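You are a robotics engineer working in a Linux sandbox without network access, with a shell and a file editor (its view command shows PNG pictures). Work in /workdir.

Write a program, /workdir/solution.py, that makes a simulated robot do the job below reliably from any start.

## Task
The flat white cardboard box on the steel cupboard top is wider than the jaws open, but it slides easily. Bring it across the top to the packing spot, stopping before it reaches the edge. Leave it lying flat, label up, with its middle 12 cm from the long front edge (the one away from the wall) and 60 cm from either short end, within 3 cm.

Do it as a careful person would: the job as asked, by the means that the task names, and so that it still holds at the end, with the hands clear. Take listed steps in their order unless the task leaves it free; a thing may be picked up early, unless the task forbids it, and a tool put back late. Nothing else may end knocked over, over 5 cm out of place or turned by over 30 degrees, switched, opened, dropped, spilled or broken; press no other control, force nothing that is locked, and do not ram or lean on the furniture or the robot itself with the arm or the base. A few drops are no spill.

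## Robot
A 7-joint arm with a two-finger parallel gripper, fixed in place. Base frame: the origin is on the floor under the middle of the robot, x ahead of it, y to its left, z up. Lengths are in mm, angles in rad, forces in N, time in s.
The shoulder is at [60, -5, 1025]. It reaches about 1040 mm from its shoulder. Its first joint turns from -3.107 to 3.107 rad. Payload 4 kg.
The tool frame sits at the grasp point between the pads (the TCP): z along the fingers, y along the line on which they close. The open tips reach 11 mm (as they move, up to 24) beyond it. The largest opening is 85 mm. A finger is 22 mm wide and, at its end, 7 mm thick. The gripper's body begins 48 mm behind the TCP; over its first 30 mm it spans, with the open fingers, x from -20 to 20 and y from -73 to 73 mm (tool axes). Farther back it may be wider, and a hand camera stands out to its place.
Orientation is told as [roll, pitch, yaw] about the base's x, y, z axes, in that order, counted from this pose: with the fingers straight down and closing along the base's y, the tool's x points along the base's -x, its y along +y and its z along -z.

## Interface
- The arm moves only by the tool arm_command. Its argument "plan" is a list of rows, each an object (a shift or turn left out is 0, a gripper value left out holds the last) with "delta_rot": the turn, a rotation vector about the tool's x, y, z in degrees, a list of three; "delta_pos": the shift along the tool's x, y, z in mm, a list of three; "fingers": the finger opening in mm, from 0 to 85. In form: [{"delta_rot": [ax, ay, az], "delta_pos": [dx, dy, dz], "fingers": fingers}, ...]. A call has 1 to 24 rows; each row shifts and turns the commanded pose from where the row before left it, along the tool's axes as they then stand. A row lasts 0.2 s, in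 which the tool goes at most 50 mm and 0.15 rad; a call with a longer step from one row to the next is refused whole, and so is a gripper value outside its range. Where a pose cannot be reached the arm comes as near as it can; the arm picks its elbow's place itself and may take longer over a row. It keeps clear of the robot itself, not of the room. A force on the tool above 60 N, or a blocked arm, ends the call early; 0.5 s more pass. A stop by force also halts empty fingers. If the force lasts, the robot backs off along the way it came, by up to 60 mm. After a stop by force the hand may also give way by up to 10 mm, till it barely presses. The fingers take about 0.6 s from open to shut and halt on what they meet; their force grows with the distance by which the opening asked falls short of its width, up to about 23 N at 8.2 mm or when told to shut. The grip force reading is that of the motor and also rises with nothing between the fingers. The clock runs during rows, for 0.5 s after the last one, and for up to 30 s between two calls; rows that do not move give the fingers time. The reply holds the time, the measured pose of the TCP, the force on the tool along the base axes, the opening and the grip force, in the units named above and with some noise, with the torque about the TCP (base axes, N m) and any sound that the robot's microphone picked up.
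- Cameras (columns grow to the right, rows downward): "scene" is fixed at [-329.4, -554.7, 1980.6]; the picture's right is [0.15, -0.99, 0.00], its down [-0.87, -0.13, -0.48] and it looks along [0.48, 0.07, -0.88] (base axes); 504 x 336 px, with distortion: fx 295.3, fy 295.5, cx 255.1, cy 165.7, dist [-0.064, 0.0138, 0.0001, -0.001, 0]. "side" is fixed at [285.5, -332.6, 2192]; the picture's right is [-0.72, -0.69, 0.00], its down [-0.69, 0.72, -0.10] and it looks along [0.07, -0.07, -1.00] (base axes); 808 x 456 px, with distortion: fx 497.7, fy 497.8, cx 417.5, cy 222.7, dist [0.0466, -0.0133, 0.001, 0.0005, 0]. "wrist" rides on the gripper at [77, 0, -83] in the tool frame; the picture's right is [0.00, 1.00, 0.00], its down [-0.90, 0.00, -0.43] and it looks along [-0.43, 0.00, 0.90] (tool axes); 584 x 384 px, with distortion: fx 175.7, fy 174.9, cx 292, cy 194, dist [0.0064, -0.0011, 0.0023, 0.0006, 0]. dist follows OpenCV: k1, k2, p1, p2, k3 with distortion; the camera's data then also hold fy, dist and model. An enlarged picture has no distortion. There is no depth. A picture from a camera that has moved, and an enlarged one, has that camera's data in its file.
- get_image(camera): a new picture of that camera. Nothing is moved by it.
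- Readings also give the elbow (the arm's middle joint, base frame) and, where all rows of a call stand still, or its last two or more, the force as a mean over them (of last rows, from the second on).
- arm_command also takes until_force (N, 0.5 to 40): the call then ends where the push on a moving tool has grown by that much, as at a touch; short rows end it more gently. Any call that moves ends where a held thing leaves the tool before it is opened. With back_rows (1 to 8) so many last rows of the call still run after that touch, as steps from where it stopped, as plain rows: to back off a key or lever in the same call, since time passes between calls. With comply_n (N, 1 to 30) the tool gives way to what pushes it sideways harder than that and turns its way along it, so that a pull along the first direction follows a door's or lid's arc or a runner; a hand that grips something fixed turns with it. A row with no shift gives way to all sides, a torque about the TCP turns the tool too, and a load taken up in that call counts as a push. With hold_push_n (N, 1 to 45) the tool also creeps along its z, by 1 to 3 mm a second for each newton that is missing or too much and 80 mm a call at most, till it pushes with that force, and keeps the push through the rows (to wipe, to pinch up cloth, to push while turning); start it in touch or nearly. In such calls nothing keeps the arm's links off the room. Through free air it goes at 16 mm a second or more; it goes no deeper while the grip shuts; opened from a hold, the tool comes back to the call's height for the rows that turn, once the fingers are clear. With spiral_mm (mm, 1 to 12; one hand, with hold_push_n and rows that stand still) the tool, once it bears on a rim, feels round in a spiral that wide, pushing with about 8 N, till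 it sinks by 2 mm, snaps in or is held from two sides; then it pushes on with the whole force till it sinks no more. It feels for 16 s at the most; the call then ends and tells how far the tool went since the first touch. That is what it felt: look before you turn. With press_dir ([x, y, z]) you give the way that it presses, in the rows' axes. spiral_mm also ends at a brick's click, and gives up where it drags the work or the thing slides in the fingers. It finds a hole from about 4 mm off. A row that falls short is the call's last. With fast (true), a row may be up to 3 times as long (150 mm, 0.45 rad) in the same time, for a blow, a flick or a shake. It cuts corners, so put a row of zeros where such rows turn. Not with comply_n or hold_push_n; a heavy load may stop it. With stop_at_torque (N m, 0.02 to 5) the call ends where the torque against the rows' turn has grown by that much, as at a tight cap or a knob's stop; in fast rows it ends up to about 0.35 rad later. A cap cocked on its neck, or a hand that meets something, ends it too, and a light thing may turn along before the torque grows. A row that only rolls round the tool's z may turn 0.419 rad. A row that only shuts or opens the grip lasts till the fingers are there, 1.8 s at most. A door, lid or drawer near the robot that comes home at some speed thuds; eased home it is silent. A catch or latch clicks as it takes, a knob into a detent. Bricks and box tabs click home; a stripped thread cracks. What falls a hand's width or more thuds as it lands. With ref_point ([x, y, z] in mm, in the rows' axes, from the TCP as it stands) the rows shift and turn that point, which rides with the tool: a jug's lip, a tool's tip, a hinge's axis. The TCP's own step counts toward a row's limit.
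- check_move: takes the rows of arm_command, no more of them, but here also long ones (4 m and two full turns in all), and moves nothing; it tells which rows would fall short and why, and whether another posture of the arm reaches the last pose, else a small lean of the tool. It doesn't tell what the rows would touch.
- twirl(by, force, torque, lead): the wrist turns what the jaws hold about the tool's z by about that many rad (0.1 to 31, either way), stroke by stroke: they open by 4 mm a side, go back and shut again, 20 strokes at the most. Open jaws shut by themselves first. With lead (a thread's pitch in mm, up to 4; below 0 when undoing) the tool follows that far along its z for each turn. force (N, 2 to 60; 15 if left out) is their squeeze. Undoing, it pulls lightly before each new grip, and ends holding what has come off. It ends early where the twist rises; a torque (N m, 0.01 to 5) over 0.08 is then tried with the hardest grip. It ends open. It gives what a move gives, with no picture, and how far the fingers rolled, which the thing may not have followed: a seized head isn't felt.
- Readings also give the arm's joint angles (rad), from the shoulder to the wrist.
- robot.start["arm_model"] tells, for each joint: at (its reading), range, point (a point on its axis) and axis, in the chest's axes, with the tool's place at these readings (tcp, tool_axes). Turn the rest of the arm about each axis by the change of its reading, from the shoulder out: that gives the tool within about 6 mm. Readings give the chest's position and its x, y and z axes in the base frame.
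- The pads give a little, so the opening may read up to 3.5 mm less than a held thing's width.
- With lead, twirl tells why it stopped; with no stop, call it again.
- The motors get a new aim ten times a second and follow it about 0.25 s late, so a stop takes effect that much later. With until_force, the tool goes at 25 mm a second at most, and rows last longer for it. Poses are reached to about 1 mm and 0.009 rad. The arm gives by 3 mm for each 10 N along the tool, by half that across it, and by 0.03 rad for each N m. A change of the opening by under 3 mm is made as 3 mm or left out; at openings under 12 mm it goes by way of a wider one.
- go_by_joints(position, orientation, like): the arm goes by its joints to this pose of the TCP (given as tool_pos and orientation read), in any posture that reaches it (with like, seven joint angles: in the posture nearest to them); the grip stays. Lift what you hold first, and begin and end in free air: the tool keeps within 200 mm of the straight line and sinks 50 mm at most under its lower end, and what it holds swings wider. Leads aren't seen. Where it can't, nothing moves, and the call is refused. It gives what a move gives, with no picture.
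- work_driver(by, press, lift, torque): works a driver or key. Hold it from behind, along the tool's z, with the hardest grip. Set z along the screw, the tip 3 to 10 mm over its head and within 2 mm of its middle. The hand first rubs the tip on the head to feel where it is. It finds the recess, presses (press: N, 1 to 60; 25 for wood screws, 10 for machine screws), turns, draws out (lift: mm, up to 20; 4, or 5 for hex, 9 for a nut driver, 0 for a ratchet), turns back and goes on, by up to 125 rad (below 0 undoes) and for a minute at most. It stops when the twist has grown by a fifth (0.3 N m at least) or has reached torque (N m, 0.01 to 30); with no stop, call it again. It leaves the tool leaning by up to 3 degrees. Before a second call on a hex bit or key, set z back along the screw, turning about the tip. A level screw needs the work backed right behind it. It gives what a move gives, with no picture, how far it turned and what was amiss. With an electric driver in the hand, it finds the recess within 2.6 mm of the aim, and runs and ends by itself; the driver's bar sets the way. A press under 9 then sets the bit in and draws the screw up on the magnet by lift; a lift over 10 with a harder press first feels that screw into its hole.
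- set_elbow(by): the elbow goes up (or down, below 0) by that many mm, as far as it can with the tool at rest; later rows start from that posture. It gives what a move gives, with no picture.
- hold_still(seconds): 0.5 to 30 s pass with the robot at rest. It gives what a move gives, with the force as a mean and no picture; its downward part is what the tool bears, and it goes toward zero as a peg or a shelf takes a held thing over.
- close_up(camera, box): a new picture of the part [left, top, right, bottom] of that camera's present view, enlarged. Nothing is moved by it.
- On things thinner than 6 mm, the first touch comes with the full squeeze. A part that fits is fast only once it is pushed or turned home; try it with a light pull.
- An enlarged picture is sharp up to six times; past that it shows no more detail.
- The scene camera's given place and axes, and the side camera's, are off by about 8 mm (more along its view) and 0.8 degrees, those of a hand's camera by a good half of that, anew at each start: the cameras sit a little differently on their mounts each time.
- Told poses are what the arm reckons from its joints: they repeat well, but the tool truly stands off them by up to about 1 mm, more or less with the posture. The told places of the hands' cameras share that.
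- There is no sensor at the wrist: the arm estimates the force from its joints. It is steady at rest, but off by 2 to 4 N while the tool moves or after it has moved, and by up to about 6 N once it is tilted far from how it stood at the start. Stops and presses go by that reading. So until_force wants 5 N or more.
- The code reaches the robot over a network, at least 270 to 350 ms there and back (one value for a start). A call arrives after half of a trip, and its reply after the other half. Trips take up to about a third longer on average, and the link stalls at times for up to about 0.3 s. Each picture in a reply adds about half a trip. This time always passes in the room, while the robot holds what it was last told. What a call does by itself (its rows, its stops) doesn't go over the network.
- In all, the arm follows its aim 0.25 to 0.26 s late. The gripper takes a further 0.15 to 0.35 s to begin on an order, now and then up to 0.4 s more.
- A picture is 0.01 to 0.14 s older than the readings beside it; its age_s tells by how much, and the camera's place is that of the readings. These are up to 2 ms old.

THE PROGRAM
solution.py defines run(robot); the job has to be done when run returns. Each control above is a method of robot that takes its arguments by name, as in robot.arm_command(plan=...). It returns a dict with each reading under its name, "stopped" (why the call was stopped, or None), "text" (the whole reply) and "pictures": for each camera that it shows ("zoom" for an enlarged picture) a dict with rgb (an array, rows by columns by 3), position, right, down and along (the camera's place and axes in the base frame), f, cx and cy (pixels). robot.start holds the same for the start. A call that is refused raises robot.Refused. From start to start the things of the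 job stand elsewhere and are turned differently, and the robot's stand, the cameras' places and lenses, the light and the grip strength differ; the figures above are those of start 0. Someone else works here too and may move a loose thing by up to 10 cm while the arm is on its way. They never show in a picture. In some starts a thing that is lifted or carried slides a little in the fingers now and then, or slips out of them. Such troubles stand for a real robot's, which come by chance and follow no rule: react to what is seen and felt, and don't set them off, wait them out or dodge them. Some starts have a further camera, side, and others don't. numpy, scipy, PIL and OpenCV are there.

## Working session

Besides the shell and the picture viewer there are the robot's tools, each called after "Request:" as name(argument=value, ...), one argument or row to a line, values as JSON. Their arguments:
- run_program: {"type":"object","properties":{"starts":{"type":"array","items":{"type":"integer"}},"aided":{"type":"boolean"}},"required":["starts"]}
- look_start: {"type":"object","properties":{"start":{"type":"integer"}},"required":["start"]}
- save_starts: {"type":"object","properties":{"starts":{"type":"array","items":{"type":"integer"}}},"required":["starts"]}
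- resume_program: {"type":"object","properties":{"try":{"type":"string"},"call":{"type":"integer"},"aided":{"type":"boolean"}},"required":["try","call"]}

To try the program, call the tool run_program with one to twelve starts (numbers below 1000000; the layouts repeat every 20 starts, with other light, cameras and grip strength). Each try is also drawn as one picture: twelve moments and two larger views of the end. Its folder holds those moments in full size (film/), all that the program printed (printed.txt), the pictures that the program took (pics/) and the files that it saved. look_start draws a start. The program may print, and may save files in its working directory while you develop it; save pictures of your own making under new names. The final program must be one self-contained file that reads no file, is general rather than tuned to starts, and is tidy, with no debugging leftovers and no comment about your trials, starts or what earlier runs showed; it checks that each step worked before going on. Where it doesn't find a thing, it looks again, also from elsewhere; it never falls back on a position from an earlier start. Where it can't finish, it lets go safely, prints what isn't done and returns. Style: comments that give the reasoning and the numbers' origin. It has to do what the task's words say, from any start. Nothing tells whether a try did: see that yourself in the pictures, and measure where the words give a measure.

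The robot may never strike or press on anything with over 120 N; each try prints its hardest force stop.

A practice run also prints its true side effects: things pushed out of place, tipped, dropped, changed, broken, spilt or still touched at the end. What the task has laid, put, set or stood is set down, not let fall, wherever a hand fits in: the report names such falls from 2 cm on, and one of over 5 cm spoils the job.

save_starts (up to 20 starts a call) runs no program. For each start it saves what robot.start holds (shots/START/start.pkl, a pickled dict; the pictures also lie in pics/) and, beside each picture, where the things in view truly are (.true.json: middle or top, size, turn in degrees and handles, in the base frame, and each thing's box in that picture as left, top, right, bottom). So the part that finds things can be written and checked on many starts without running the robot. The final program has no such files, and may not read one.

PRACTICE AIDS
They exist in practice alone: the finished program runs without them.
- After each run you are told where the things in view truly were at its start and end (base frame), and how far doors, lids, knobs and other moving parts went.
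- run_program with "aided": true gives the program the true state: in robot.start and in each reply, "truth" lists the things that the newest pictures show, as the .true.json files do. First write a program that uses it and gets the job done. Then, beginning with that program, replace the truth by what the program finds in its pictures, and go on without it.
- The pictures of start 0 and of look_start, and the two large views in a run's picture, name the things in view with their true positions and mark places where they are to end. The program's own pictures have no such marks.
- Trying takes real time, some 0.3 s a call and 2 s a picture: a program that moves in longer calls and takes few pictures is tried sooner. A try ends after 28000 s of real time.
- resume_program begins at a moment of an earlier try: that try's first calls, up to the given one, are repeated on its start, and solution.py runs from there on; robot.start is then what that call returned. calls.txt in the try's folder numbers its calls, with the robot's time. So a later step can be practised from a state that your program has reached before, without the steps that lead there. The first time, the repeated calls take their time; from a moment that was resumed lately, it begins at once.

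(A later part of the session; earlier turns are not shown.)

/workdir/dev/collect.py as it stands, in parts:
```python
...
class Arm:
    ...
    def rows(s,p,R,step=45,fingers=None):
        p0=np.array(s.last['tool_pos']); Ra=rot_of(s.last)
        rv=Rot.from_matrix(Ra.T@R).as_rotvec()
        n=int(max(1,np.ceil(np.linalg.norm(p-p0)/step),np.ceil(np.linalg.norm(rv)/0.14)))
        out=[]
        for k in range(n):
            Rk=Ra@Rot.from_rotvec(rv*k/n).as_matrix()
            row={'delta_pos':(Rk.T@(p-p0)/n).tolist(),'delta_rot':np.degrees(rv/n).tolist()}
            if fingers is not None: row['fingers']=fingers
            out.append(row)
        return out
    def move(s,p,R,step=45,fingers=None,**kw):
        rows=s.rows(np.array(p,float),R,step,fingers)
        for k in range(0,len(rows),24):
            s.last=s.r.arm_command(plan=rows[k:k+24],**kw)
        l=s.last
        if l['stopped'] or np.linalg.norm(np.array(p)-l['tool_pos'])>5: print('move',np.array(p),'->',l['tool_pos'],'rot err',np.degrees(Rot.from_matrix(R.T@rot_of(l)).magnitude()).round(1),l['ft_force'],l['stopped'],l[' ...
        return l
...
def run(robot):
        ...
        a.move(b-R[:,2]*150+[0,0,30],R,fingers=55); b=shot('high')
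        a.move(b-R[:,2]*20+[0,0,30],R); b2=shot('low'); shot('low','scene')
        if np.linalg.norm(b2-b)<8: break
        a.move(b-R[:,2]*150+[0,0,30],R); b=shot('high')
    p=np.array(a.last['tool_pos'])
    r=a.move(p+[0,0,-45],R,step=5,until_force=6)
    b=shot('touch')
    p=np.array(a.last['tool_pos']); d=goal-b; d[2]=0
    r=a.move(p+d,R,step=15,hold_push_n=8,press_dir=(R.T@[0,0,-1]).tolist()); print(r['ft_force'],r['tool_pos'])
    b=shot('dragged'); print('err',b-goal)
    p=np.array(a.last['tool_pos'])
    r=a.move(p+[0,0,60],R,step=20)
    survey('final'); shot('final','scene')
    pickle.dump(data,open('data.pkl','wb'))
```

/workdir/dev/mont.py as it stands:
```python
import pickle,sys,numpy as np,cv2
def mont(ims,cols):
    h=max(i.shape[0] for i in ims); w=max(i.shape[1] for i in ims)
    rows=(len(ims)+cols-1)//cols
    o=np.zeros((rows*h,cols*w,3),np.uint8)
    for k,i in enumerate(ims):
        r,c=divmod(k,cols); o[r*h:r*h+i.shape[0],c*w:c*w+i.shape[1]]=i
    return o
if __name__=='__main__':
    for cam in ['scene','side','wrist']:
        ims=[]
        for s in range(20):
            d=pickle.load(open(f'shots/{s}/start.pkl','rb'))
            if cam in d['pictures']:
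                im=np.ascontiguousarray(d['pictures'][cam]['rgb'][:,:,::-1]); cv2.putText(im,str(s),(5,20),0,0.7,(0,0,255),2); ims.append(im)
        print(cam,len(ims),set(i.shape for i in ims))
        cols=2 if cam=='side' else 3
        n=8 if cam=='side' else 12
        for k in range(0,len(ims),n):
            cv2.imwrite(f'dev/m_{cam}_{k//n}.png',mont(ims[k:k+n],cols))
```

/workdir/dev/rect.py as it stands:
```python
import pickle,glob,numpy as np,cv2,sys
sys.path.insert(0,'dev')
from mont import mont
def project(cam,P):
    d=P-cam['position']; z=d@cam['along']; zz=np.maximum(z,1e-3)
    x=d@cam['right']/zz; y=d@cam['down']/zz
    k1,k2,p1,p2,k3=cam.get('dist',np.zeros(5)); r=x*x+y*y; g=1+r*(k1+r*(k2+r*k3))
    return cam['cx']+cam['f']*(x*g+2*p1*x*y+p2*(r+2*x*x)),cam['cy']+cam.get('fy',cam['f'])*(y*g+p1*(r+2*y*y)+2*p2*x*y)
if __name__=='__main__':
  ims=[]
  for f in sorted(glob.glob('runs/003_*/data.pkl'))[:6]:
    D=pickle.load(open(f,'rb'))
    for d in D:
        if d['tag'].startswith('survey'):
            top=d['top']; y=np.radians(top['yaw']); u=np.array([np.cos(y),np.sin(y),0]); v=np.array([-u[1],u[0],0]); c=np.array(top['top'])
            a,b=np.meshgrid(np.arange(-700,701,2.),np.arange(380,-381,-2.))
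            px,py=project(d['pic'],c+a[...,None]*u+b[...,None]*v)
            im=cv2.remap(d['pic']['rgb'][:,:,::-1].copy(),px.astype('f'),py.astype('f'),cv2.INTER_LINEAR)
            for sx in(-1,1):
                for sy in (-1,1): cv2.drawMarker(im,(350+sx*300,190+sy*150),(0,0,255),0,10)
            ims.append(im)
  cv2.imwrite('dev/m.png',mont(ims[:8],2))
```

View /workdir/dev/m.png

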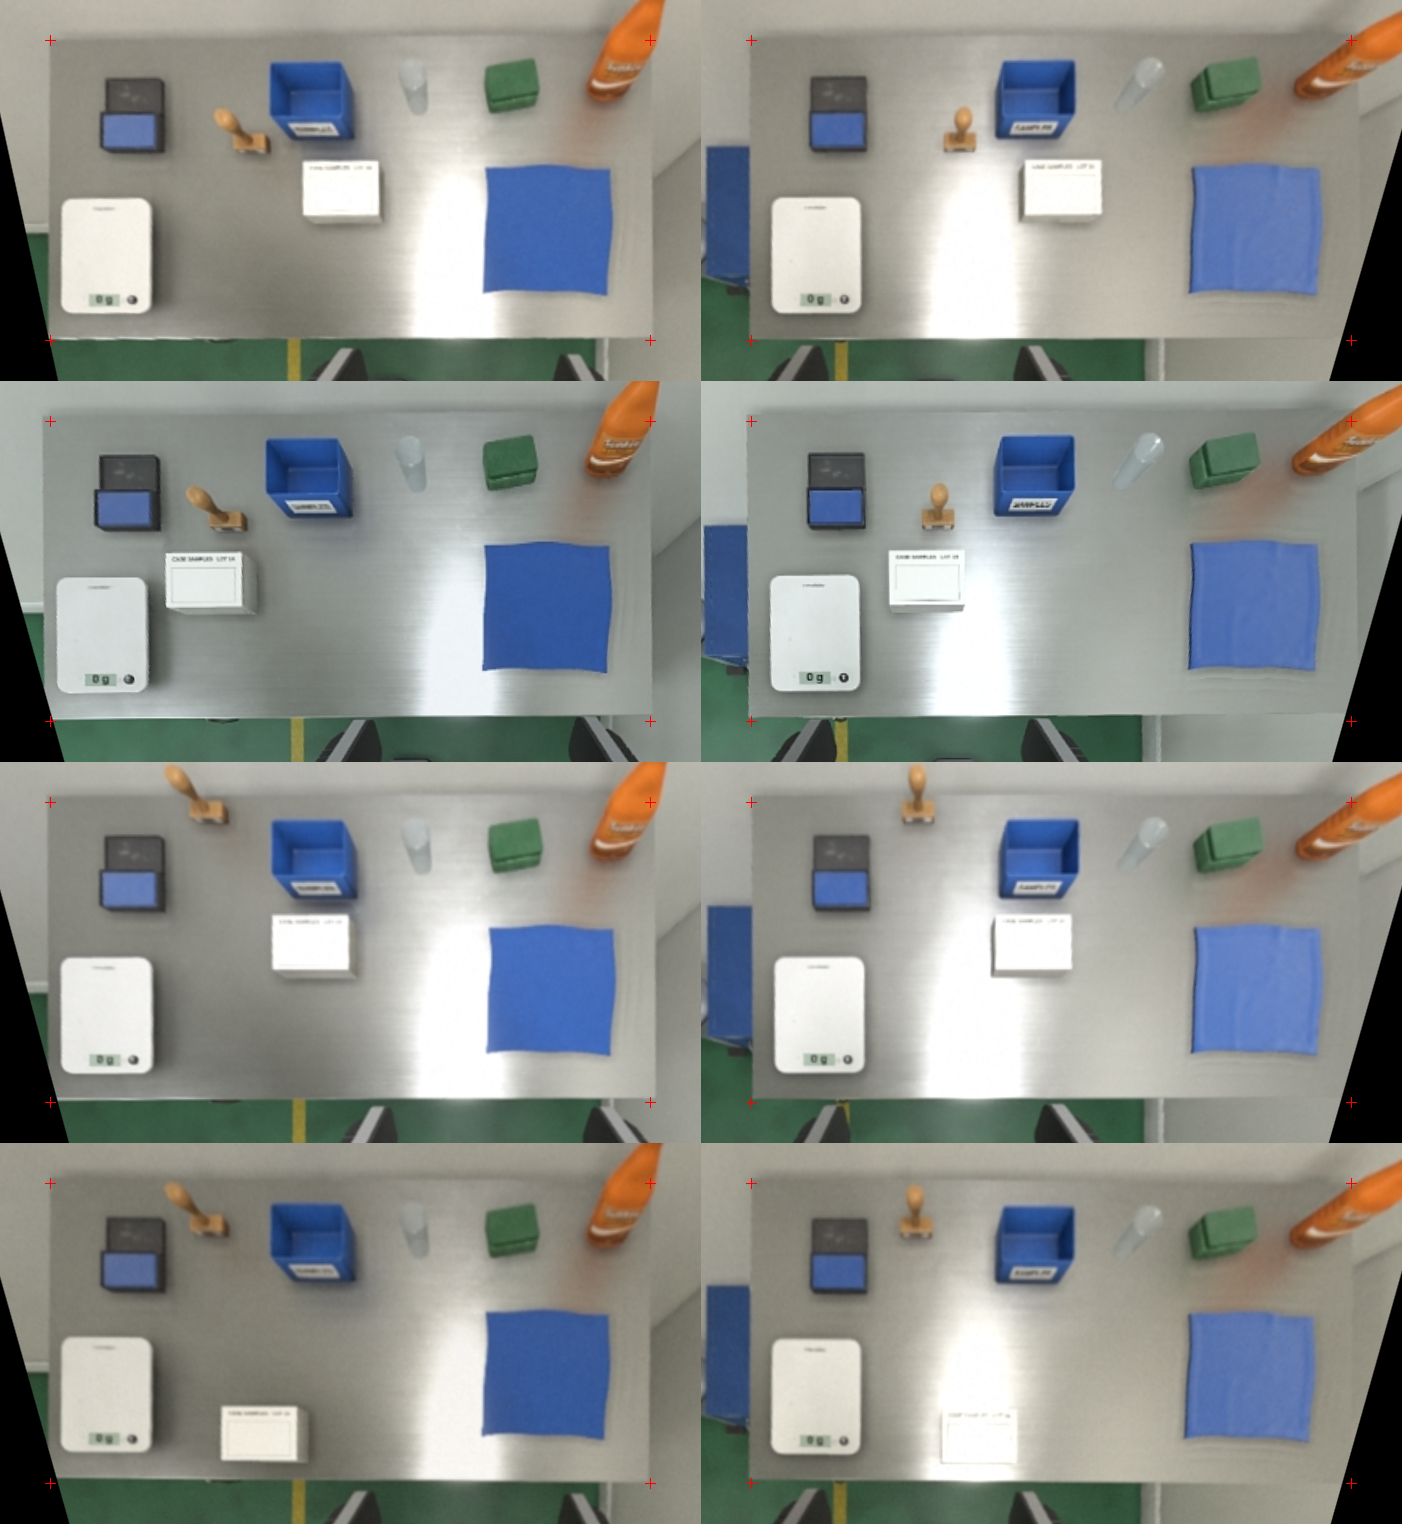

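```bash
cd /workdir; cat > dev/lid.py <<'E'
import pickle,glob,numpy as np,cv2,sys
sys.path.insert(0,'dev')
from mont import mont
from rect import project
from scipy.spatial.transform import Rotation as Rot
import itertools
ims=[];ms=[]
for f in sorted(glob.glob('runs/003_*/data.pkl')):
    D=pickle.load(open(f,'rb'))
    for tag in ('high','low'):
        d=[d for d in D if d['tag']==tag and d['cam']=='wrist'][-1]
        top=d['box']; y=np.radians(top['yaw']); u=np.array([np.cos(y),np.sin(y),0]); v=np.array([-u[1],u[0],0]); c=np.array(top['centre']);c[2]=935
        a,b=np.meshgrid(np.arange(-90,90,.5),np.arange(70,-70,-.5))
        px,py=project(d['pic'],c+a[...,None]*u+b[...,None]*v)
        im=cv2.remap(d['pic']['rgb'][:,:,::-1].copy(),px.astype('f'),py.astype('f'),cv2.INTER_LINEAR)
        for sx in(-1,1):
            for sy in (-1,1): cv2.drawMarker(im,(180+sx*140,140+sy*100),(0,0,255),0,10)
        ims.append(im)
    for d in (D[0],d):
        r=d['r']; R=Rot.from_euler('xyz',r['orientation']).as_matrix()@np.diag([-1.,1,-1]); h=r['opening']/2
        im=d['pic']['rgb'][:,:,::-1].copy()
        tip=21 if h<35 else 11
        for s in(-1,1):
          for pts in ([(x,s*y,z) for x in(-11,11) for y in (h,h+7) for z in(tip,-20)],[(x,s*y,z) for x in(-14,14) for y,z in ((h,tip-38),(h+22,tip-38))]+[(x,s*y,z) for x in(-20,20) for y,z in ((73,-60),(15,-60))], [(x,y,z) for x in(-35,35) for y in (-38,38) for z in(-65,-70)]):
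            P=np.array(pts,float)@R.T+r['tool_pos']; px,py=project(d['pic'],P)
            cv2.polylines(im,[cv2.convexHull(np.c_[px,py].astype(np.int32))],True,(0,0,255))
        ms.append(im[150:])
cv2.imwrite('dev/m.png',np.vstack([mont(ims[:12],4),mont(ms[:4],2)[:, :1440] if 0 else np.pad(mont(ms[:4],2),((0,0),(0,272),(0,0)))]))
E
python3 dev/lid.py
```

```text
(no output)
```

View /workdir/dev/m.png

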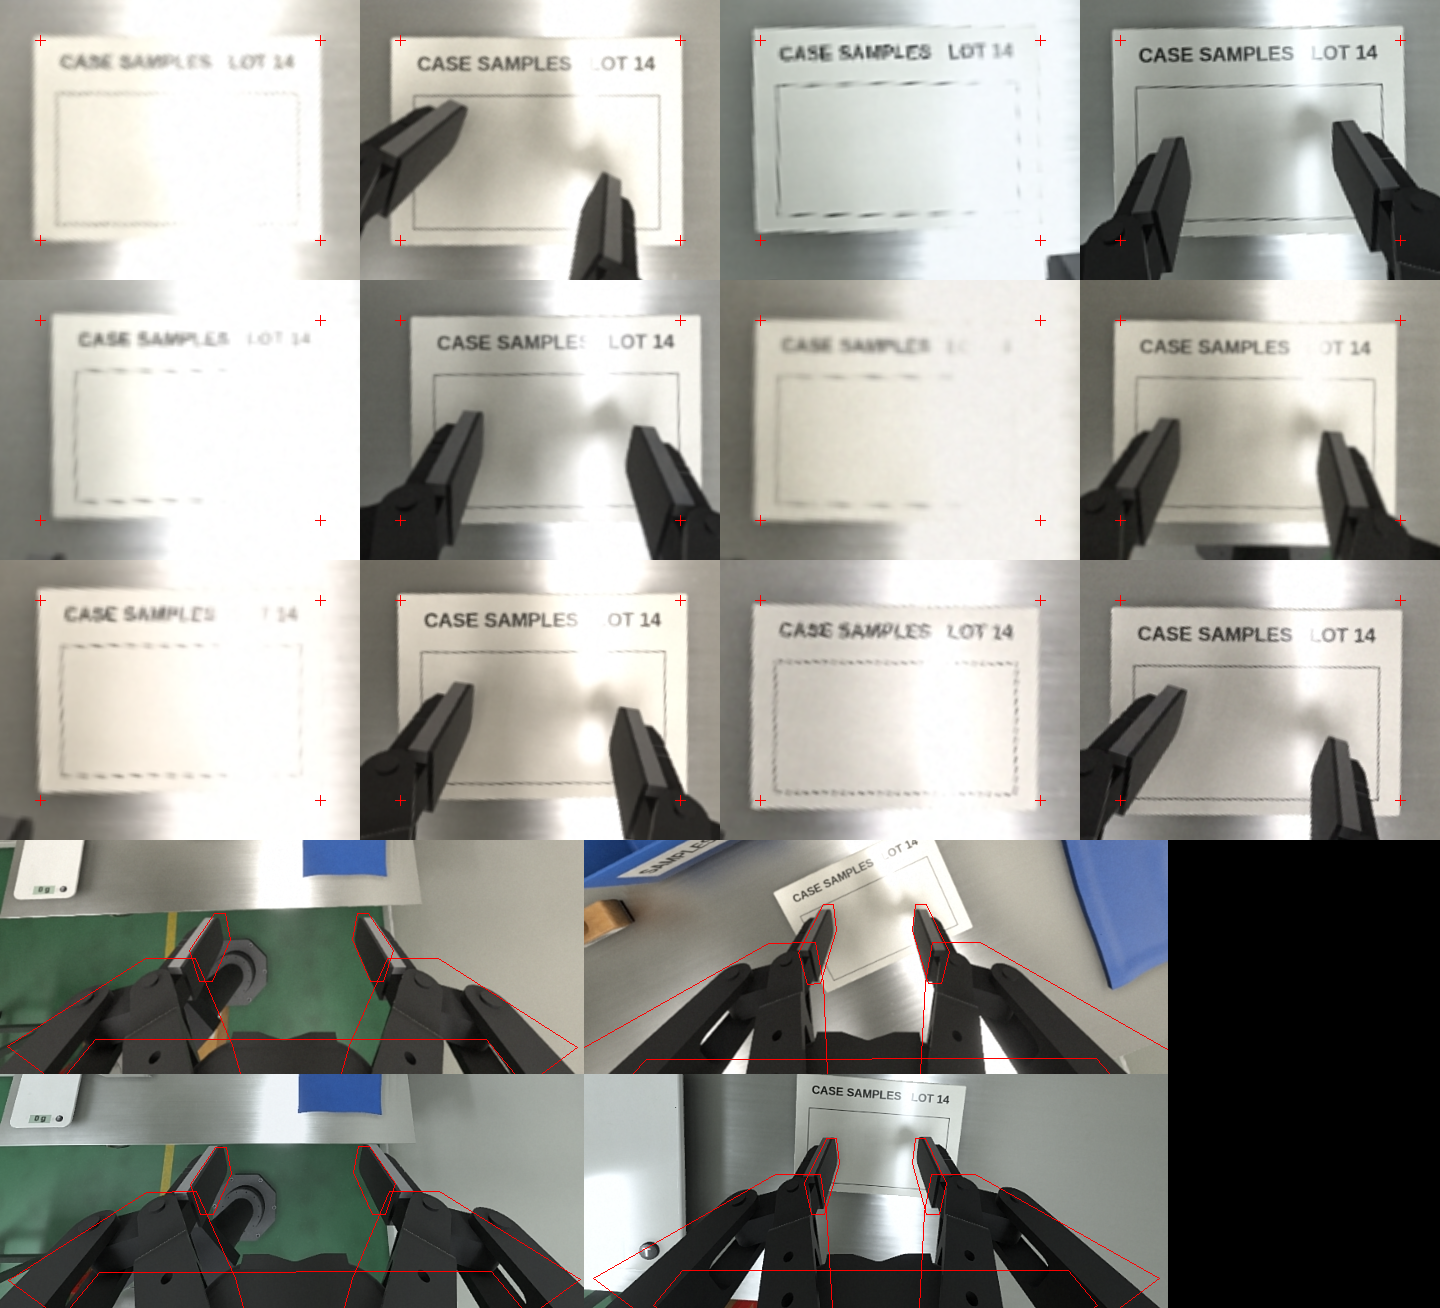

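```bash
cd /workdir; cat > solution.py <<'E'
"""Slide the white cardboard box to the packing spot on the steel cupboard top.

The box is too wide to grip, and things may stand too close behind it for a push. So two
fingertips rest lightly on its lid and draw it along: the pads hold on card better than
card holds on steel. Each pass looks at the top from above, plans a way round the other
things, slides the box and lifts off, until a look shows the box at the spot.

Lengths are in mm, angles in rad. A flat "pose" is (x, y, yaw) in the base frame.
"""
import itertools
from collections import namedtuple

import cv2
import numpy as np
from scipy import ndimage, sparse
from scipy.sparse.csgraph import dijkstra
from scipy.spatial.transform import Rotation

# From the task: 60 cm from either end makes the top 1200 long.
TOP_LENGTH = 1200.0
SPOT = np.array([0.0, 120.0])   # from the middle of the front edge: along it, inward
TOLERANCE = 30.0
CLOSE_ENOUGH = 12.0             # leaves over half of the tolerance for measuring errors

# Sizes of the cupboard (a standard worktop; its height is refitted) and of the box.
TOP_DEPTH, TOP_HEIGHT = 600.0, 900.0
BOX_HALF, BOX_HEIGHT = np.array([70.0, 50.0]), 35.0
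PRINT_OFFSET, PRINT_HALF = 38.0, 58.0   # the label's line of print, along one long edge

# Fits score 0 to 1. Each limit lies between what the real thing and a look-alike score.
TOP_SEEN, LID_SEEN = 0.3, 0.4
UNSEEN = 0.15                   # a hidden probe counts as weak evidence, not as a miss

WIDE_OPEN = 85.0                # keeps the fingers out of the hand camera's view
SPREAD = 55.0                   # two tips this far apart stop the box turning, and fit
                                # on its 100 mm wide lid however it is turned
TIP = np.array([-9.0, 0.0, 21.0])   # tool frame: the tips' edge that bears when leaning
PRESS, FIRM_PRESS = 8.0, 12.0   # N: twice the force reading's error; more after a slip
HOVER = 30.0                    # tips over the lid; the hand camera then sees all of it
MOVED = 20.0                    # more than two looks disagree about a box at rest
STROKE = 120.0                  # longest slide between two checks on the box
PASSES = 8

UP = np.array([0.0, 0.0, 1.0])
FINGERS_DOWN = np.diag([-1.0, 1.0, -1.0])   # tool axes at orientation [0, 0, 0]

Top = namedtuple("Top", "pose height")      # pose: middle of the front edge, y inward


class Trouble(Exception):
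    """The job cannot go on safely."""


# ---------------------------------------------------------------- plane geometry

def grid(*axes):
    """All combinations of the axes' values, as rows."""
    return np.stack(np.meshgrid(*axes, indexing="ij"), -1).reshape(-1, len(axes))


def to_base(pose, points):
    """Points (M, 2) given in a pose's own axes, in the base frame; poses may be (N, 3)."""
    pose, points = np.asarray(pose, np.float32), np.asarray(points, np.float32)
    x, y, yaw = (pose[..., i, None] for i in range(3))
    cos, sin = np.cos(yaw), np.sin(yaw)
    return np.stack([x + cos * points[:, 0] - sin * points[:, 1],
                     y + sin * points[:, 0] + cos * points[:, 1]], -1)


def to_local(pose, points):
    """The inverse of to_base, for one pose."""
    cos, sin = np.cos(pose[2]), np.sin(pose[2])
    return (np.asarray(points) - pose[:2]) @ np.array([[cos, -sin], [sin, cos]])


def at_height(points, z):
    points = np.asarray(points, float)
    return np.concatenate([points, np.full(points.shape[:-1] + (1,), z)], -1)


def rim(half, count):
    """Points on a rectangle's sides (-y, +y, -x, +x; count each) and outward normals."""
    along = np.linspace(-0.9, 0.9, count)
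    unit = np.concatenate([grid(along, [-1]), grid(along, [1]),
                           grid([-1], along), grid([1], along)])
    return unit * half, np.trunc(unit)


# ---------------------------------------------------------------- pictures

class View:
    """A picture in log colour (contrasts then don't depend on the light); NaN = hidden."""

    def __init__(self, camera, hand=None):
        self.camera = camera
        self.colour = np.log(camera["rgb"].astype(np.float32) + 10)   # +10 tames grain
        if hand is not None:
            self.colour[self.hand_mask(hand)] = np.nan

    def pixels(self, points):
        """Project points of the room with OpenCV's lens model."""
        cam = self.camera
        rays = points - cam["position"]
        depth = np.maximum(rays @ cam["along"], 1.0)
        x, y = rays @ cam["right"] / depth, rays @ cam["down"] / depth
        k1, k2, p1, p2, k3 = cam.get("dist", np.zeros(5))
        r2 = np.minimum(x * x + y * y, 5.0)     # the model folds back far off the picture
        gain = np.maximum(1 + r2 * (k1 + r2 * (k2 + r2 * k3)), 0.7)
        u = x * gain + 2 * p1 * x * y + p2 * (r2 + 2 * x * x)
        v = y * gain + 2 * p2 * x * y + p1 * (r2 + 2 * y * y)
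        found = np.stack([cam["cx"] + cam["f"] * u,
                          cam["cy"] + cam.get("fy", cam["f"]) * v], -1)
        return np.clip(found, -9999, 9999).astype(np.float32)

    def outline(self, *solids):
        """Mask of the pixels that convex solids, given by their corners, cover."""
        mask = np.zeros(self.colour.shape[:2], np.uint8)
        for corners in solids:
            hull = cv2.convexHull(np.round(self.pixels(corners)).astype(np.int32))
            cv2.fillConvexPoly(mask, hull, 1)
        return mask

    def hand_mask(self, readings):
        """Palm, links and fingers, from the gripper's sizes plus 8 px for the mount."""
        position, axes = tool_pose(readings)
        inner = readings["opening"] / 2
        tip = np.interp(readings["opening"], [0, SPREAD, WIDE_OPEN], [24, TIP[2], 11])
        solids = [grid([-35, 35], [-38, 38], [-54, -70])]
        for side in (-1, 1):
            solids.append(grid([-11, 11], [side * inner, side * (inner + 10)], [tip, -20]))
            solids.append(np.concatenate([
                grid([-14, 14], [side * inner, side * (inner + 22)], [tip - 38]),
                grid([-20, 20], [side * 15, side * 73], [-60])]))
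        mask = self.outline(*(position + solid @ axes.T for solid in solids))
        return cv2.dilate(mask, np.ones((17, 17), np.uint8)) > 0

    def flatten(self, image, points):
        """The image's values at a sheet of room points (rows, columns, 3)."""
        return cv2.remap(image, self.pixels(points), None, cv2.INTER_LINEAR,
                         borderValue=(np.nan,) * 3)


class Plan:
    """A view redrawn as a square map of one level plane, for quick probing."""

    def __init__(self, view, middle, half, height, cell):
        steps = np.arange(-half, half + cell, cell)
        sheet = grid(steps, steps)[:, ::-1].reshape(len(steps), -1, 2) + middle
        flat = view.flatten(view.colour, at_height(sheet, height))
        self.colour = cv2.GaussianBlur(flat, (5, 5), 0.8)
        self.light = self.colour.mean(-1)
        self.corner, self.cell = (np.asarray(middle) - half).astype(np.float32), cell

    def probe(self, image, poses, points):
        cells = (to_base(poses, points) - self.corner) / np.float32(self.cell)
        return cv2.remap(image, cells, None, cv2.INTER_LINEAR, borderValue=(np.nan,) * 3)


def evidence(contrast, half_sure):
    """Contrast as 0 to 1; it saturates so that no single strong edge can carry a fit."""
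    contrast = np.maximum(contrast, 0)
    return contrast / (contrast + half_sure)


def greyness(colour):
    """1 for steel or card (colour casts stay under 0.2 in log), 0 for coloured things."""
    red, green, blue = np.moveaxis(colour, -1, 0)
    spread = np.maximum(np.maximum(abs(red - green), abs(green - blue)), abs(blue - red))
    return np.clip((0.45 - spread) / 0.25, 0, 1)


def search(score, poses, step, lever):
    """Best pose and its score: keep the best 150, halve the step round them, down to 1 mm.

    score(poses, step) must accept a pose that is off by half a step; a turn by
    step / lever moves the shape's far end by one step.
    """
    around = grid(*[[-1, 0, 1]] * 3) * [1, 1, 1 / lever]
    while True:
        scores = np.concatenate([score(poses[i:i + 10000], step)
                                 for i in range(0, len(poses), 10000)])
        poses = poses[np.argsort(-scores)[:150]]
        if step <= 1:
            return poses[0], float(scores.max())
        step /= 2
        poses = np.unique((poses[:, None] + around * step).reshape(-1, 3).round(4), axis=0)


# ---------------------------------------------------------------- the cupboard top

def top_score(plans, poses, gap):
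    """How well grey steel ends along the top's four sides, probed at gap on both sides."""
    points, outward = rim(np.array([TOP_LENGTH, TOP_DEPTH]) / 2, 16)
    points = points + [0, TOP_DEPTH / 2]
    weights = np.repeat([0.4, 0.1, 0.25, 0.25], 16) / 16    # the back is grey on grey
    total = 0.0
    for plan in plans:
        inside = plan.probe(plan.colour, poses, points - gap * outward)
        outside = plan.probe(plan.colour, poses, points + gap * outward)
        edge = evidence(np.linalg.norm(inside - outside, axis=-1), 0.25) * greyness(inside)
        total = total + np.nan_to_num(edge, nan=UNSEEN) @ weights
    return total / len(plans)


def rough_top(views):
    """Try every top that faces the robot with its front edge within the arm's reach."""
    plans = [Plan(view, np.zeros(2), 1800, TOP_HEIGHT, 10) for view in views]
    offsets = grid(np.arange(-700, 701, 30), np.arange(200, 851, 30))
    poses = np.concatenate([at_height(to_base([0, 0, yaw], offsets), yaw)
                            for yaw in np.radians(np.arange(0, 360, 3))])
    # The fixed cameras' 8 mm and 0.8 degrees shift their maps by up to 30 mm.
    pose, score = search(lambda p, step: top_score(plans, p, 30), poses, 30, TOP_LENGTH / 2)
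    return Top(pose, TOP_HEIGHT), score


def exact_top(views, top):
    """Refit the top to the hand camera's views; its known length fixes the height."""
    middle = to_base(top.pose, [[0, TOP_DEPTH / 2]])[0]
    shifts = np.arange(-96, 97, 12)
    poses = top.pose + grid(shifts, shifts, np.radians(np.arange(-6, 7)))

    def fit(height):
        plans = [Plan(view, middle, 800, height, 3) for view in views]
        pose, score = search(lambda p, step: top_score(plans, p, max(step, 4)),
                             poses, 12, TOP_LENGTH / 2)
        return Top(pose, height), score

    def best(heights):
        return max(map(fit, heights), key=lambda found: found[1])

    rough, _ = best(top.height + np.arange(-36, 37, 12))
    return best(rough.height + np.arange(-8, 9, 4))


# ---------------------------------------------------------------- the box

def lid_score(plan, steel, poses, gap):
    """How well a white, box-sized patch with four edges and a line of print shows."""
    points, outward = rim(BOX_HALF, 8)
    step = (plan.probe(plan.light, poses, points - gap * outward)
            - plan.probe(plan.light, poses, points + gap * outward))
    edges = np.nan_to_num(evidence(step, 0.08), nan=UNSEEN).mean(1)

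    # The print is darker than the bare card 7 mm to either side; an edge is not.
    along = np.linspace(-PRINT_HALF, PRINT_HALF, 16)
    below, line, above = (plan.probe(plan.light, poses, grid(along, [PRINT_OFFSET + off]))
                          for off in (-7, 0, 7))
    ink = np.nan_to_num(evidence(np.minimum(below, above) - line, 0.04), nan=UNSEEN).mean(1)

    # The bin and the ink pad are about as big, but darker than the steel or coloured.
    card = plan.probe(plan.colour, poses, grid([-45, -15, 15, 45], [-25, 10]))
    white = greyness(card) * np.clip((card.mean(-1) - steel + 0.15) / 0.25, 0, 1)
    return (0.7 * edges + 0.3 * ink) * np.nan_to_num(white, nan=0.9).mean(1)


def find_lid(views, places, height):
    """The box's pose and score, searched round places that lie 8 mm apart."""
    middle = (places.min(0) + places.max(0)) / 2
    half = np.ptp(places, axis=0).max() / 2 + 120
    plans = [Plan(view, middle, half, height, 2) for view in views]
    # Bare steel makes up most of a map; glare and the lid only add to its bright end.
    steels = [np.percentile(plan.light[greyness(plan.colour) > 0.5], 30)
              if (greyness(plan.colour) > 0.5).any() else np.inf for plan in plans]

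    def score(poses, step):
        each = np.array([lid_score(plan, steel, poses, max(step, 3.5))
                         for plan, steel in zip(plans, steels)])
        return (each.max(0) + each.mean(0)) / 2     # glare may blind one of the views

    bright = np.any([plan.probe(plan.light, at_height(places, 0), np.zeros((1, 2)))[:, 0]
                     > steel for plan, steel in zip(plans, steels)], axis=0)
    if not bright.any():
        return None, 0.0
    poses = np.concatenate([at_height(places[bright], yaw)
                            for yaw in np.radians(np.arange(0, 360, 9))])
    return search(score, poses, 8, BOX_HALF[0])


def lid_on_top(views, top):
    places = grid(np.arange(40 - TOP_LENGTH / 2, TOP_LENGTH / 2 - 40, 8),
                  np.arange(24, TOP_DEPTH - 40, 8))
    return find_lid(views, to_base(top.pose, places), top.height + BOX_HEIGHT)


def lid_near(view, place, height):
    """The search is wider than the 10 cm by which someone may have moved the box."""
    shifts = np.arange(-120, 121, 8)
    return find_lid([view], place + grid(shifts, shifts), height)


# ---------------------------------------------------------------- the way across the top

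CELL = 4.0
MAP_X = np.arange(-TOP_LENGTH / 2, TOP_LENGTH / 2 + 1, CELL)
MAP_Y = np.arange(0, TOP_DEPTH + 1, CELL)
MAP = grid(MAP_X, MAP_Y).reshape(len(MAP_X), len(MAP_Y), 2)     # in the top's own axes


def other_things(views, top, box):
    """Map cells on which something other than the box stands.

    A thing's foot covers its cells in every view, while glare, mirror images and the
    parts that stand up shift with the camera; so only what all views agree on is kept.
    """
    sheet = at_height(to_base(top.pose, MAP.reshape(-1, 2)), top.height)
    sheet = sheet.reshape(MAP.shape[:2] + (3,))
    corners = to_base(box, grid([-1, 1], [-1, 1]) * (BOX_HALF + 6))
    solid = np.concatenate([at_height(corners, top.height + z) for z in (0, BOX_HEIGHT)])
    coloured, outlined, known = [], [], []
    for view in views:
        colour = view.flatten(view.colour, sheet)
        shown = np.isfinite(colour[..., 0])
        behind_box = view.flatten(view.outline(solid).astype(np.float32), sheet) > 0
        unlike_steel = np.nan_to_num(colour - np.nanmedian(colour, axis=(0, 1)))
        light = unlike_steel.mean(-1)
        # Steel stays within 0.3 of its own hue and over half of its usual brightness.
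        coloured.append((np.ptp(unlike_steel, axis=-1) > 0.3) | (light < -0.7))
        # White or clear things show by their sharp outline; brushed steel varies slowly.
        sharp = ndimage.gaussian_gradient_magnitude(light, 0.8) > 0.03
        sharp &= ndimage.binary_erosion(shown, iterations=3)
        outlined.append(ndimage.binary_fill_holes(sharp | behind_box) & ~behind_box)
        known.append(shown & ~behind_box)
    coloured, known = np.array(coloured), np.array(known)
    by_colour = (coloured | ~known).all(0) & known.any(0)
    by_outline = ndimage.binary_opening(np.all(outlined, axis=0), np.ones((5, 5)))
    return ndimage.binary_opening(by_colour, np.ones((2, 2))) | by_outline


def under_box(values, turn, grow):
    """For the box's middle on each cell, the sum of the values under its grown outline."""
    steps = np.arange(-25, 26) * CELL
    inside = (abs(to_local(np.array([0, 0, turn]), grid(steps, steps))) <= BOX_HALF + grow)
    kernel = inside.all(1).reshape(len(steps), -1).astype(np.float32)
    return cv2.filter2D(values.astype(np.float32), -1, kernel, borderType=cv2.BORDER_REPLICATE)


def cells_of(points):
    cells = np.round((points - MAP[0, 0]) / CELL).astype(int)
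    return tuple(np.clip(cells, 0, np.array(MAP.shape[:2]) - 1).T)


def line(start, end, step):
    return np.linspace(start, end, int(np.ceil(np.linalg.norm(end - start) / step)) + 1)


def cheapest_way(cost, start, end):
    """Corners of the cheapest way over the cost map, straightened where that is no dearer."""
    index = np.arange(cost.size).reshape(cost.shape)
    pairs = [(index[:-1], index[1:], 1), (index[:, :-1], index[:, 1:], 1),
             (index[:-1, :-1], index[1:, 1:], 2 ** 0.5), (index[:-1, 1:], index[1:, :-1], 2 ** 0.5)]
    graph = sum(sparse.csr_matrix((length * (cost.flat[a.ravel()] + cost.flat[b.ravel()]) / 2,
                                   (a.ravel(), b.ravel())), shape=(cost.size, cost.size))
                for a, b, length in pairs)
    left, onward = dijkstra(graph, directed=False, indices=index[cells_of(end)],
                            return_predecessors=True)
    chain = [index[cells_of(start)]]
    while onward[chain[-1]] >= 0:
        chain.append(onward[chain[-1]])
    points, left = MAP.reshape(-1, 2)[chain], left[chain] * CELL

    def straight_will_do(i, j):
        mean_cost = cost[cells_of(line(points[i], points[j], CELL / 2))].mean()
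        return mean_cost * np.linalg.norm(points[j] - points[i]) <= 1.05 * (left[i] - left[j])

    corners = [0]
    while corners[-1] < len(chain) - 1:
        i = corners[-1]
        corners.append(next((j for j in range(len(chain) - 1, i + 1, -1)
                             if straight_will_do(i, j)), i + 1))
    return np.array([start, *points[corners[1:-1]], end])


def plan_way(views, top, box):
    """Corners (base frame) of a way for the box's middle to the spot, or None if barred."""
    things = other_things(views, top, box)
    turn = box[2] - top.pose[2]
    barred = things.copy()
    barred[[0, -1]] = barred[:, [0, -1]] = True     # the top's edges are to be shunned too
    # Nearness costs from 30 mm on, steeply: a box that starts hard by a thing draws away.
    nearness = np.clip(1 - ndimage.distance_transform_edt(~barred) * CELL / 30, 0, 1) ** 2
    cost = 1 + 0.2 * np.maximum(under_box(nearness, turn, 0), 0)
    way = cheapest_way(cost, to_local(top.pose, box[:2]), SPOT)
    # The map is good to about 12 mm, so only a deeper overlap means a real collision.
    overlap = under_box(things, turn, -12)
    if any(overlap[cells_of(line(a, b, CELL))].max() > 3.5 for a, b in zip(way, way[1:])):
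        return None
    return to_base(top.pose, way).astype(float)


# ---------------------------------------------------------------- the arm

def tool_pose(readings):
    turn = Rotation.from_euler("xyz", readings["orientation"]).as_matrix()
    return np.array(readings["tool_pos"], float), turn @ FINGERS_DOWN


def hand_axes(heading, lean):
    """Fingers down, leaning out toward heading, tips level, the camera on the far side.

    Facing away from the shoulder, this leaves the last joint in the middle of its range.
    """
    ahead = np.array([np.cos(heading), np.sin(heading), 0.0])
    z = ahead * np.sin(lean) - UP * np.cos(lean)
    x = ahead * np.cos(lean) + UP * np.sin(lean)
    return np.column_stack([x, np.cross(z, x), z])


def rows_between(start, end, step):
    """Rows of at most step mm and 0.14 rad (0.15 is allowed) from one tool pose to another."""
    shift = end[0] - start[0]
    turn = Rotation.from_matrix(start[1].T @ end[1]).as_rotvec()
    count = int(np.ceil(max(np.linalg.norm(shift) / step, np.linalg.norm(turn) / 0.14, 1)))
    rows = []
    for k in range(count):
        axes = start[1] @ Rotation.from_rotvec(turn * k / count).as_matrix()
        rows.append({"delta_pos": (axes.T @ shift / count).tolist(),
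                     "delta_rot": np.degrees(turn / count).tolist()})
    return rows


class Arm:
    def __init__(self, robot):
        self.robot, self.readings = robot, robot.start
        model = robot.start["arm_model"]
        shoulder, elbow, wrist = np.array(model["point"])[[1, 3, 5]]
        self.shoulder = (robot.start["chest position"]
                         + shoulder @ np.array(robot.start["chest axes"]))
        self.hand_length = np.linalg.norm(wrist - model["tcp"])
        # 30 mm short of the stretched arm, where it would track badly.
        self.reach = np.linalg.norm(elbow - shoulder) + np.linalg.norm(wrist - elbow) - 30

    def pose(self):
        return tool_pose(self.readings)

    def tips(self):
        position, axes = self.pose()
        return position + axes @ TIP

    def heading_to(self, place):
        return np.arctan2(place[1] - self.shoulder[1], place[0] - self.shoulder[0])

    def reaches(self, position, axes):
        wrist = position - self.hand_length * axes[:, 2]
        return np.linalg.norm(wrist - self.shoulder) <= self.reach

    def tips_at(self, point, heading):
        """Tool pose with the tips at a point, leaning no more than the reach demands.

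        At 20 degrees the camera looks straight down; past 60 the palm nears the lid.
        """
        for lean in np.radians(np.arange(20, 61)):
            axes = hand_axes(heading, lean)
            position = point - axes @ TIP
            if self.reaches(position + HOVER * UP, axes):
                return position, axes
        raise Trouble("the box's way lies beyond the arm's reach")

    def send(self, rows, **options):
        for first in range(0, len(rows), 24):       # 24 rows a call at most
            self.readings = self.robot.arm_command(plan=rows[first:first + 24], **options)
            if self.readings["stopped"]:
                break
        return self.readings["stopped"]

    def move(self, position, axes, step=40.0, fingers=None):
        """A straight move through free air."""
        rows = rows_between(self.pose(), (position, axes), step)
        if fingers is not None:
            rows[0]["fingers"] = fingers
        stopped = self.send(rows)
        if stopped:
            raise Trouble(f"a move was stopped ({stopped})")

    def swing(self, position, axes):
        """A move high over everything that also brings the elbow back upright."""
        orientation = Rotation.from_matrix(axes @ FINGERS_DOWN).as_euler("xyz")
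        upright = [self.heading_to(position), 0.3, 0.0, 1.0, 0.0, 1.5, 0.0]
        try:
            self.readings = self.robot.go_by_joints(
                position=position.tolist(), orientation=orientation.tolist(), like=upright)
        except self.robot.Refused:
            self.move(position, axes)
        if self.readings["stopped"]:
            raise Trouble(f"a move was stopped ({self.readings['stopped']})")

    def rise(self, height):
        """Back along the fingers, which draws the arm in, up to a height of the tool."""
        position, axes = self.pose()
        if position[2] < height:
            self.move(position + axes[:, 2] * (height - position[2]) / axes[2, 2], axes)

    def lift_off(self):
        """Straight up first, so that the tips don't drag the box as they leave it."""
        position, axes = self.pose()
        self.move(position + (HOVER + 10) * UP, axes, step=8)

    def look(self, camera="wrist"):
        picture = self.robot.get_image(camera=camera)["pictures"][camera]
        return View(picture, self.readings if camera == "wrist" else None)


# ---------------------------------------------------------------- the job

CLEAR = 150.0       # tool height over the top that clears the low things round the box
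LOOKOUT = 390.0     # from this tool height the hand camera takes in the whole top


def look_from(arm, place, heading, height):
    """Take a picture from high over a place, or from as near to it as the arm reaches."""
    axes = hand_axes(heading, np.radians(35))   # the camera then looks 10 degrees ahead
    position = at_height(place, height + LOOKOUT)
    inward = at_height(arm.shoulder[:2] - place, 0)
    for share in np.linspace(0, 0.6, 31):
        if arm.reaches(position + share * inward, axes):
            break
    arm.swing(position + share * inward, axes)
    return arm.look()


def find_top(arm):
    """The top, roughly; if the first pictures don't show it, the hand looks round."""
    views = [View(picture, arm.readings if name == "wrist" else None)
             for name, picture in arm.robot.start["pictures"].items()]
    top, score = rough_top(views)
    arm.rise(TOP_HEIGHT + LOOKOUT - 50)
    heading = arm.heading_to(arm.pose()[0])
    for turn in np.radians([0, -50, 50]):
        if score >= TOP_SEEN:
            break
        place = to_base([*arm.shoulder[:2], heading + turn], [[400, 0]])[0]
        top, score = rough_top([look_from(arm, place, heading + turn, TOP_HEIGHT),
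                                arm.look("scene")])
    if score < TOP_SEEN:
        raise Trouble("the cupboard top was not found")
    return top


def survey(arm, top):
    """Measure the top and the box in the same pictures, so that camera errors cancel.

    The steel glares in a streak 200 mm wide under the camera; of two views 440 mm apart,
    one at least shows the box clear of it. Failing that, other pairs are tried.
    """
    for pair in ([[220, -30], [-220, -30]], [[100, -90], [-340, -90]], [[300, 30], [-120, 30]]):
        views = [look_from(arm, place, top.pose[2] + np.pi / 2, top.height)
                 for place in to_base(top.pose, pair)]
        fitted, top_fit = exact_top(views, top)
        if top_fit < TOP_SEEN:
            top, _ = rough_top(views + [arm.look("scene")])
            continue
        top = fitted
        box, box_fit = lid_on_top(views, top)
        if box_fit >= LID_SEEN:
            return top, box, views
    raise Trouble("the box was not found on the cupboard top")


def box_under_hand(arm, expected, lid_height):
    """Where the hand camera sees the box's middle, or None if it isn't where expected."""
    box, score = lid_near(arm.look(), expected, lid_height)
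    if score >= LID_SEEN and np.linalg.norm(box[:2] - expected) <= MOVED:
        return box[:2]
    return None


def press_options(arm, force):
    return {"hold_push_n": force, "press_dir": (arm.pose()[1].T @ -UP).tolist()}


def rest_on_lid(arm, place, lid_height, heading, force):
    """Set the tips on the lid's middle. Returns that middle, or None if the box has gone."""
    position, axes = arm.tips_at(at_height(place, lid_height), heading)
    hover = position + HOVER * UP
    arm.move(hover - axes[:, 2] * CLEAR, axes, fingers=SPREAD)
    arm.move(hover, axes, step=25)
    place = box_under_hand(arm, place, lid_height)
    if place is None:
        return None
    position, axes = arm.tips_at(at_height(place, lid_height), heading)
    arm.move(position + HOVER * UP, axes)
    # Straight down in 2 mm rows for a soft touch; it ends half a box's height over the top.
    rows = rows_between(arm.pose(), (position - BOX_HEIGHT / 2 * UP, axes), 2.0)
    if not arm.send(rows, until_force=6.0):
        return None
    arm.send([{"delta_pos": [0, 0, 0]}] * 5, **press_options(arm, force))
    if abs(arm.tips()[2] - lid_height) > BOX_HEIGHT / 2:
        return None
    return box_under_hand(arm, place, arm.tips()[2])


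def slide(arm, way, place, heading, force):
    """Draw the box, seen at place, along the way. False if it failed to follow the tips."""
    first_tips = arm.tips()
    for start, end in zip(way, way[1:]):
        for point in line(start, end, STROKE)[1:]:
            shift = point - way[0]
            target = arm.tips_at(at_height(first_tips[:2] + shift, arm.tips()[2]), heading)
            # 8 mm a row is 40 mm/s: the box cannot coast on when the hand stops.
            if arm.send(rows_between(arm.pose(), target, 8.0), **press_options(arm, force)):
                return False
            if box_under_hand(arm, place + shift, arm.tips()[2]) is None:
                return False
    return True


def bring_box(arm):
    top, force = find_top(arm), PRESS
    for passes in itertools.count():
        top, box, views = survey(arm, top)
        along, inward = to_local(top.pose, box[:2])
        miss = np.hypot(along - SPOT[0], inward - SPOT[1])
        print(f"The box lies {inward:.0f} mm from the front edge, {along:+.0f} mm from "
              f"midway between the ends: {miss:.0f} mm from the spot.")
        if miss <= CLOSE_ENOUGH or (passes == PASSES and miss <= TOLERANCE):
            return
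        if passes == PASSES:
            raise Trouble(f"the box is still {miss:.0f} mm from the packing spot")
        way = plan_way(views, top, box)
        if way is None:
            raise Trouble("other things bar the box's way to the packing spot")
        heading = arm.heading_to(box[:2])
        place = rest_on_lid(arm, box[:2], top.height + BOX_HEIGHT, heading, force)
        if place is None:
            print("The box is not under the hand as expected; looking again.")
        elif not slide(arm, way, place, heading, force):
            print("The box did not follow the fingertips; looking again.")
            force = FIRM_PRESS
        arm.lift_off()
        arm.rise(top.height + CLEAR + 100)
        arm.move(*arm.pose(), fingers=WIDE_OPEN)


def run(robot):
    arm = Arm(robot)
    try:
        bring_box(arm)
        print("Done: the box lies at the packing spot and the hand is clear.")
    except (Trouble, robot.Refused) as why:
        print(f"Not done: {why}.")
        try:
            if arm.pose()[0][2] < TOP_HEIGHT + CLEAR:
                arm.lift_off()
                arm.rise(TOP_HEIGHT + CLEAR)
        except (Trouble, robot.Refused) as also:
            print(f"The hand could not be lifted clear: {also}.")
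E
cat > dev/t_top.py <<'E'
import sys,pickle,json,glob,time,os,numpy as np
sys.path.insert(0,'.')
import solution as S
def true_top(t):
    y=np.radians(t['yaw']); return np.array([*S.to_base([*t['top'][:2],y],[[0,-298]])[0],y])
def perr(p,t): return np.r_[S.to_local(t,p[:2]),np.degrees((p[2]-t[2]+np.pi)%(2*np.pi)-np.pi)].round(0)
if __name__=='__main__':
  for s in map(int,sys.argv[1:]):
    d=pickle.load(open(f'shots/{s}/start.pkl','rb'))
    t=true_top([t for t in json.load(open(f'shots/{s}/pics/000_scene.true.json'))['things'] if 'top' in t][0])
    out=[]
    for cams in (['scene','wrist','side'],['scene','wrist']):
        t0=time.process_time()
        top,sc=S.rough_top([S.View(d['pictures'][c],d if c=='wrist' else None) for c in cams])
        out.append(f'{perr(top.pose,t)} {sc:.2f} {time.process_time()-t0:.1f}s')
    print(s,' | '.join(out),flush=True)
E
export OMP_NUM_THREADS=1 OPENBLAS_NUM_THREADS=1; (python3 dev/t_top.py $(seq 0 19) > dev/a.txt 2>&1 & python3 dev/t_top.py $(seq 20 39) > dev/b.txt 2>&1; wait); paste dev/a.txt dev/b.txt
```

```text
0 [ 3. -4.  2.] 0.58 9.6s | [-15.  -4.   1.] 0.55 6.0s	20 [-16.  -2.   0.] 0.59 6.4s | [-19.   5.   1.] 0.54 4.6s
1 [-4.  5. -1.] 0.53 9.5s | [-27.   2.  -3.] 0.47 4.9s	21 [-22.   9.  -1.] 0.49 8.1s | [-42.   5.  -1.] 0.49 6.1s
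2 [-4.  3.  0.] 0.55 7.6s | [-5.  6.  1.] 0.49 6.5s	22 [-12.  -3.  -1.] 0.55 7.8s | [-21.  -0.  -1.] 0.46 4.1s
3 [-0. 18.  1.] 0.49 8.2s | [-2. 25.  0.] 0.42 4.6s	23 [11. 21. -1.] 0.47 9.2s | [11. 28. -0.] 0.41 5.1s
4 [ 9.  1. -0.] 0.55 8.4s | [25. 14. -1.] 0.49 7.3s	24 [-0. 15. -0.] 0.53 7.5s | [ 7. 35.  2.] 0.50 3.8s
5 [11. -0. -0.] 0.54 9.0s | [10. -1. -1.] 0.49 6.3s	25 [-12.   6.  -1.] 0.54 8.8s | [-18.   4.  -0.] 0.50 6.5s
6 [ 1. -1.  1.] 0.54 7.5s | [-1. -1.  1.] 0.46 2.9s	26 [-27.   6.  -0.] 0.56 7.9s | [-30.   3.   0.] 0.51 3.2s
7 [-11.  20.  -1.] 0.56 5.5s | [ 4. 26. -0.] 0.51 3.0s	27 [-3. 15. -1.] 0.56 6.4s | [30. 13.  0.] 0.49 2.9s
8 [-21.  -6.  -1.] 0.54 5.0s | [11. -5.  3.] 0.45 3.8s	28 [11. 15.  1.] 0.59 5.5s | [17. 19.  2.] 0.52 3.0s
9 [-4. 11. -0.] 0.52 6.3s | [-12.   5.   0.] 0.50 3.3s	29 [ 6.  1. -1.] 0.50 5.2s | [24.  8.  0.] 0.51 4.1s
10 [-21.  17.  -3.] 0.44 5.0s | [169. -23.  -7.] 0.38 4.5s	30 [ 9. -6.  0.] 0.58 6.4s | [23.  1.  1.] 0.53 3.2s
11 [-6. 14.  1.] 0.57 6.2s | [-17.  10.   0.] 0.50 4.0s	31 [-3. 15.  2.] 0.50 5.3s | [-2. 18.  1.] 0.45 4.5s
12 [-10.  -2.  -1.] 0.56 6.1s | [-8. -0. -1.] 0.50 5.6s	32 [-3.  0. -2.] 0.54 6.1s | [-3.  0. -1.] 0.47 4.2s
13 [ 9.  1. -0.] 0.54 7.5s | [17. -2.  0.] 0.47 4.7s	33 [ -5. -11.  -2.] 0.54 6.3s | [10. -9. -0.] 0.48 4.4s
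14 [-25.  -4.  -1.] 0.57 6.7s | [-44.   6.   0.] 0.54 3.8s	34 [-10.  24.   1.] 0.52 6.2s | [25. 20.  3.] 0.43 5.6s
15 [9. 9. 1.] 0.53 6.6s | [8. 5. 1.] 0.46 3.8s	35 [-19.   2.  -1.] 0.53 7.9s | [-42.  -3.  -1.] 0.43 5.8s
16 [-17.   6.  -2.] 0.55 6.9s | [-13.   5.  -0.] 0.53 5.0s	36 [ 26. -21.   1.] 0.51 7.1s | [-314.  -35.    3.] 0.41 4.6s
17 [ 15. -10.   0.] 0.60 8.5s | [17. -9.  0.] 0.55 5.7s	37 [14. 21. -1.] 0.48 7.5s | [18. 21.  2.] 0.42 4.5s
18 [-18.   7.  -2.] 0.50 8.2s | [ 9. 14.  0.] 0.39 5.2s	38 [-0.  9.  2.] 0.55 6.4s | [9. 6. 2.] 0.48 5.2s
19 [-8. 19. -0.] 0.56 8.6s | [-10.  25.   0.] 0.49 6.4s	39 [-7. -5.  1.] 0.51 8.2s | [-12. -12.  -1.] 0.46 5.8s
```

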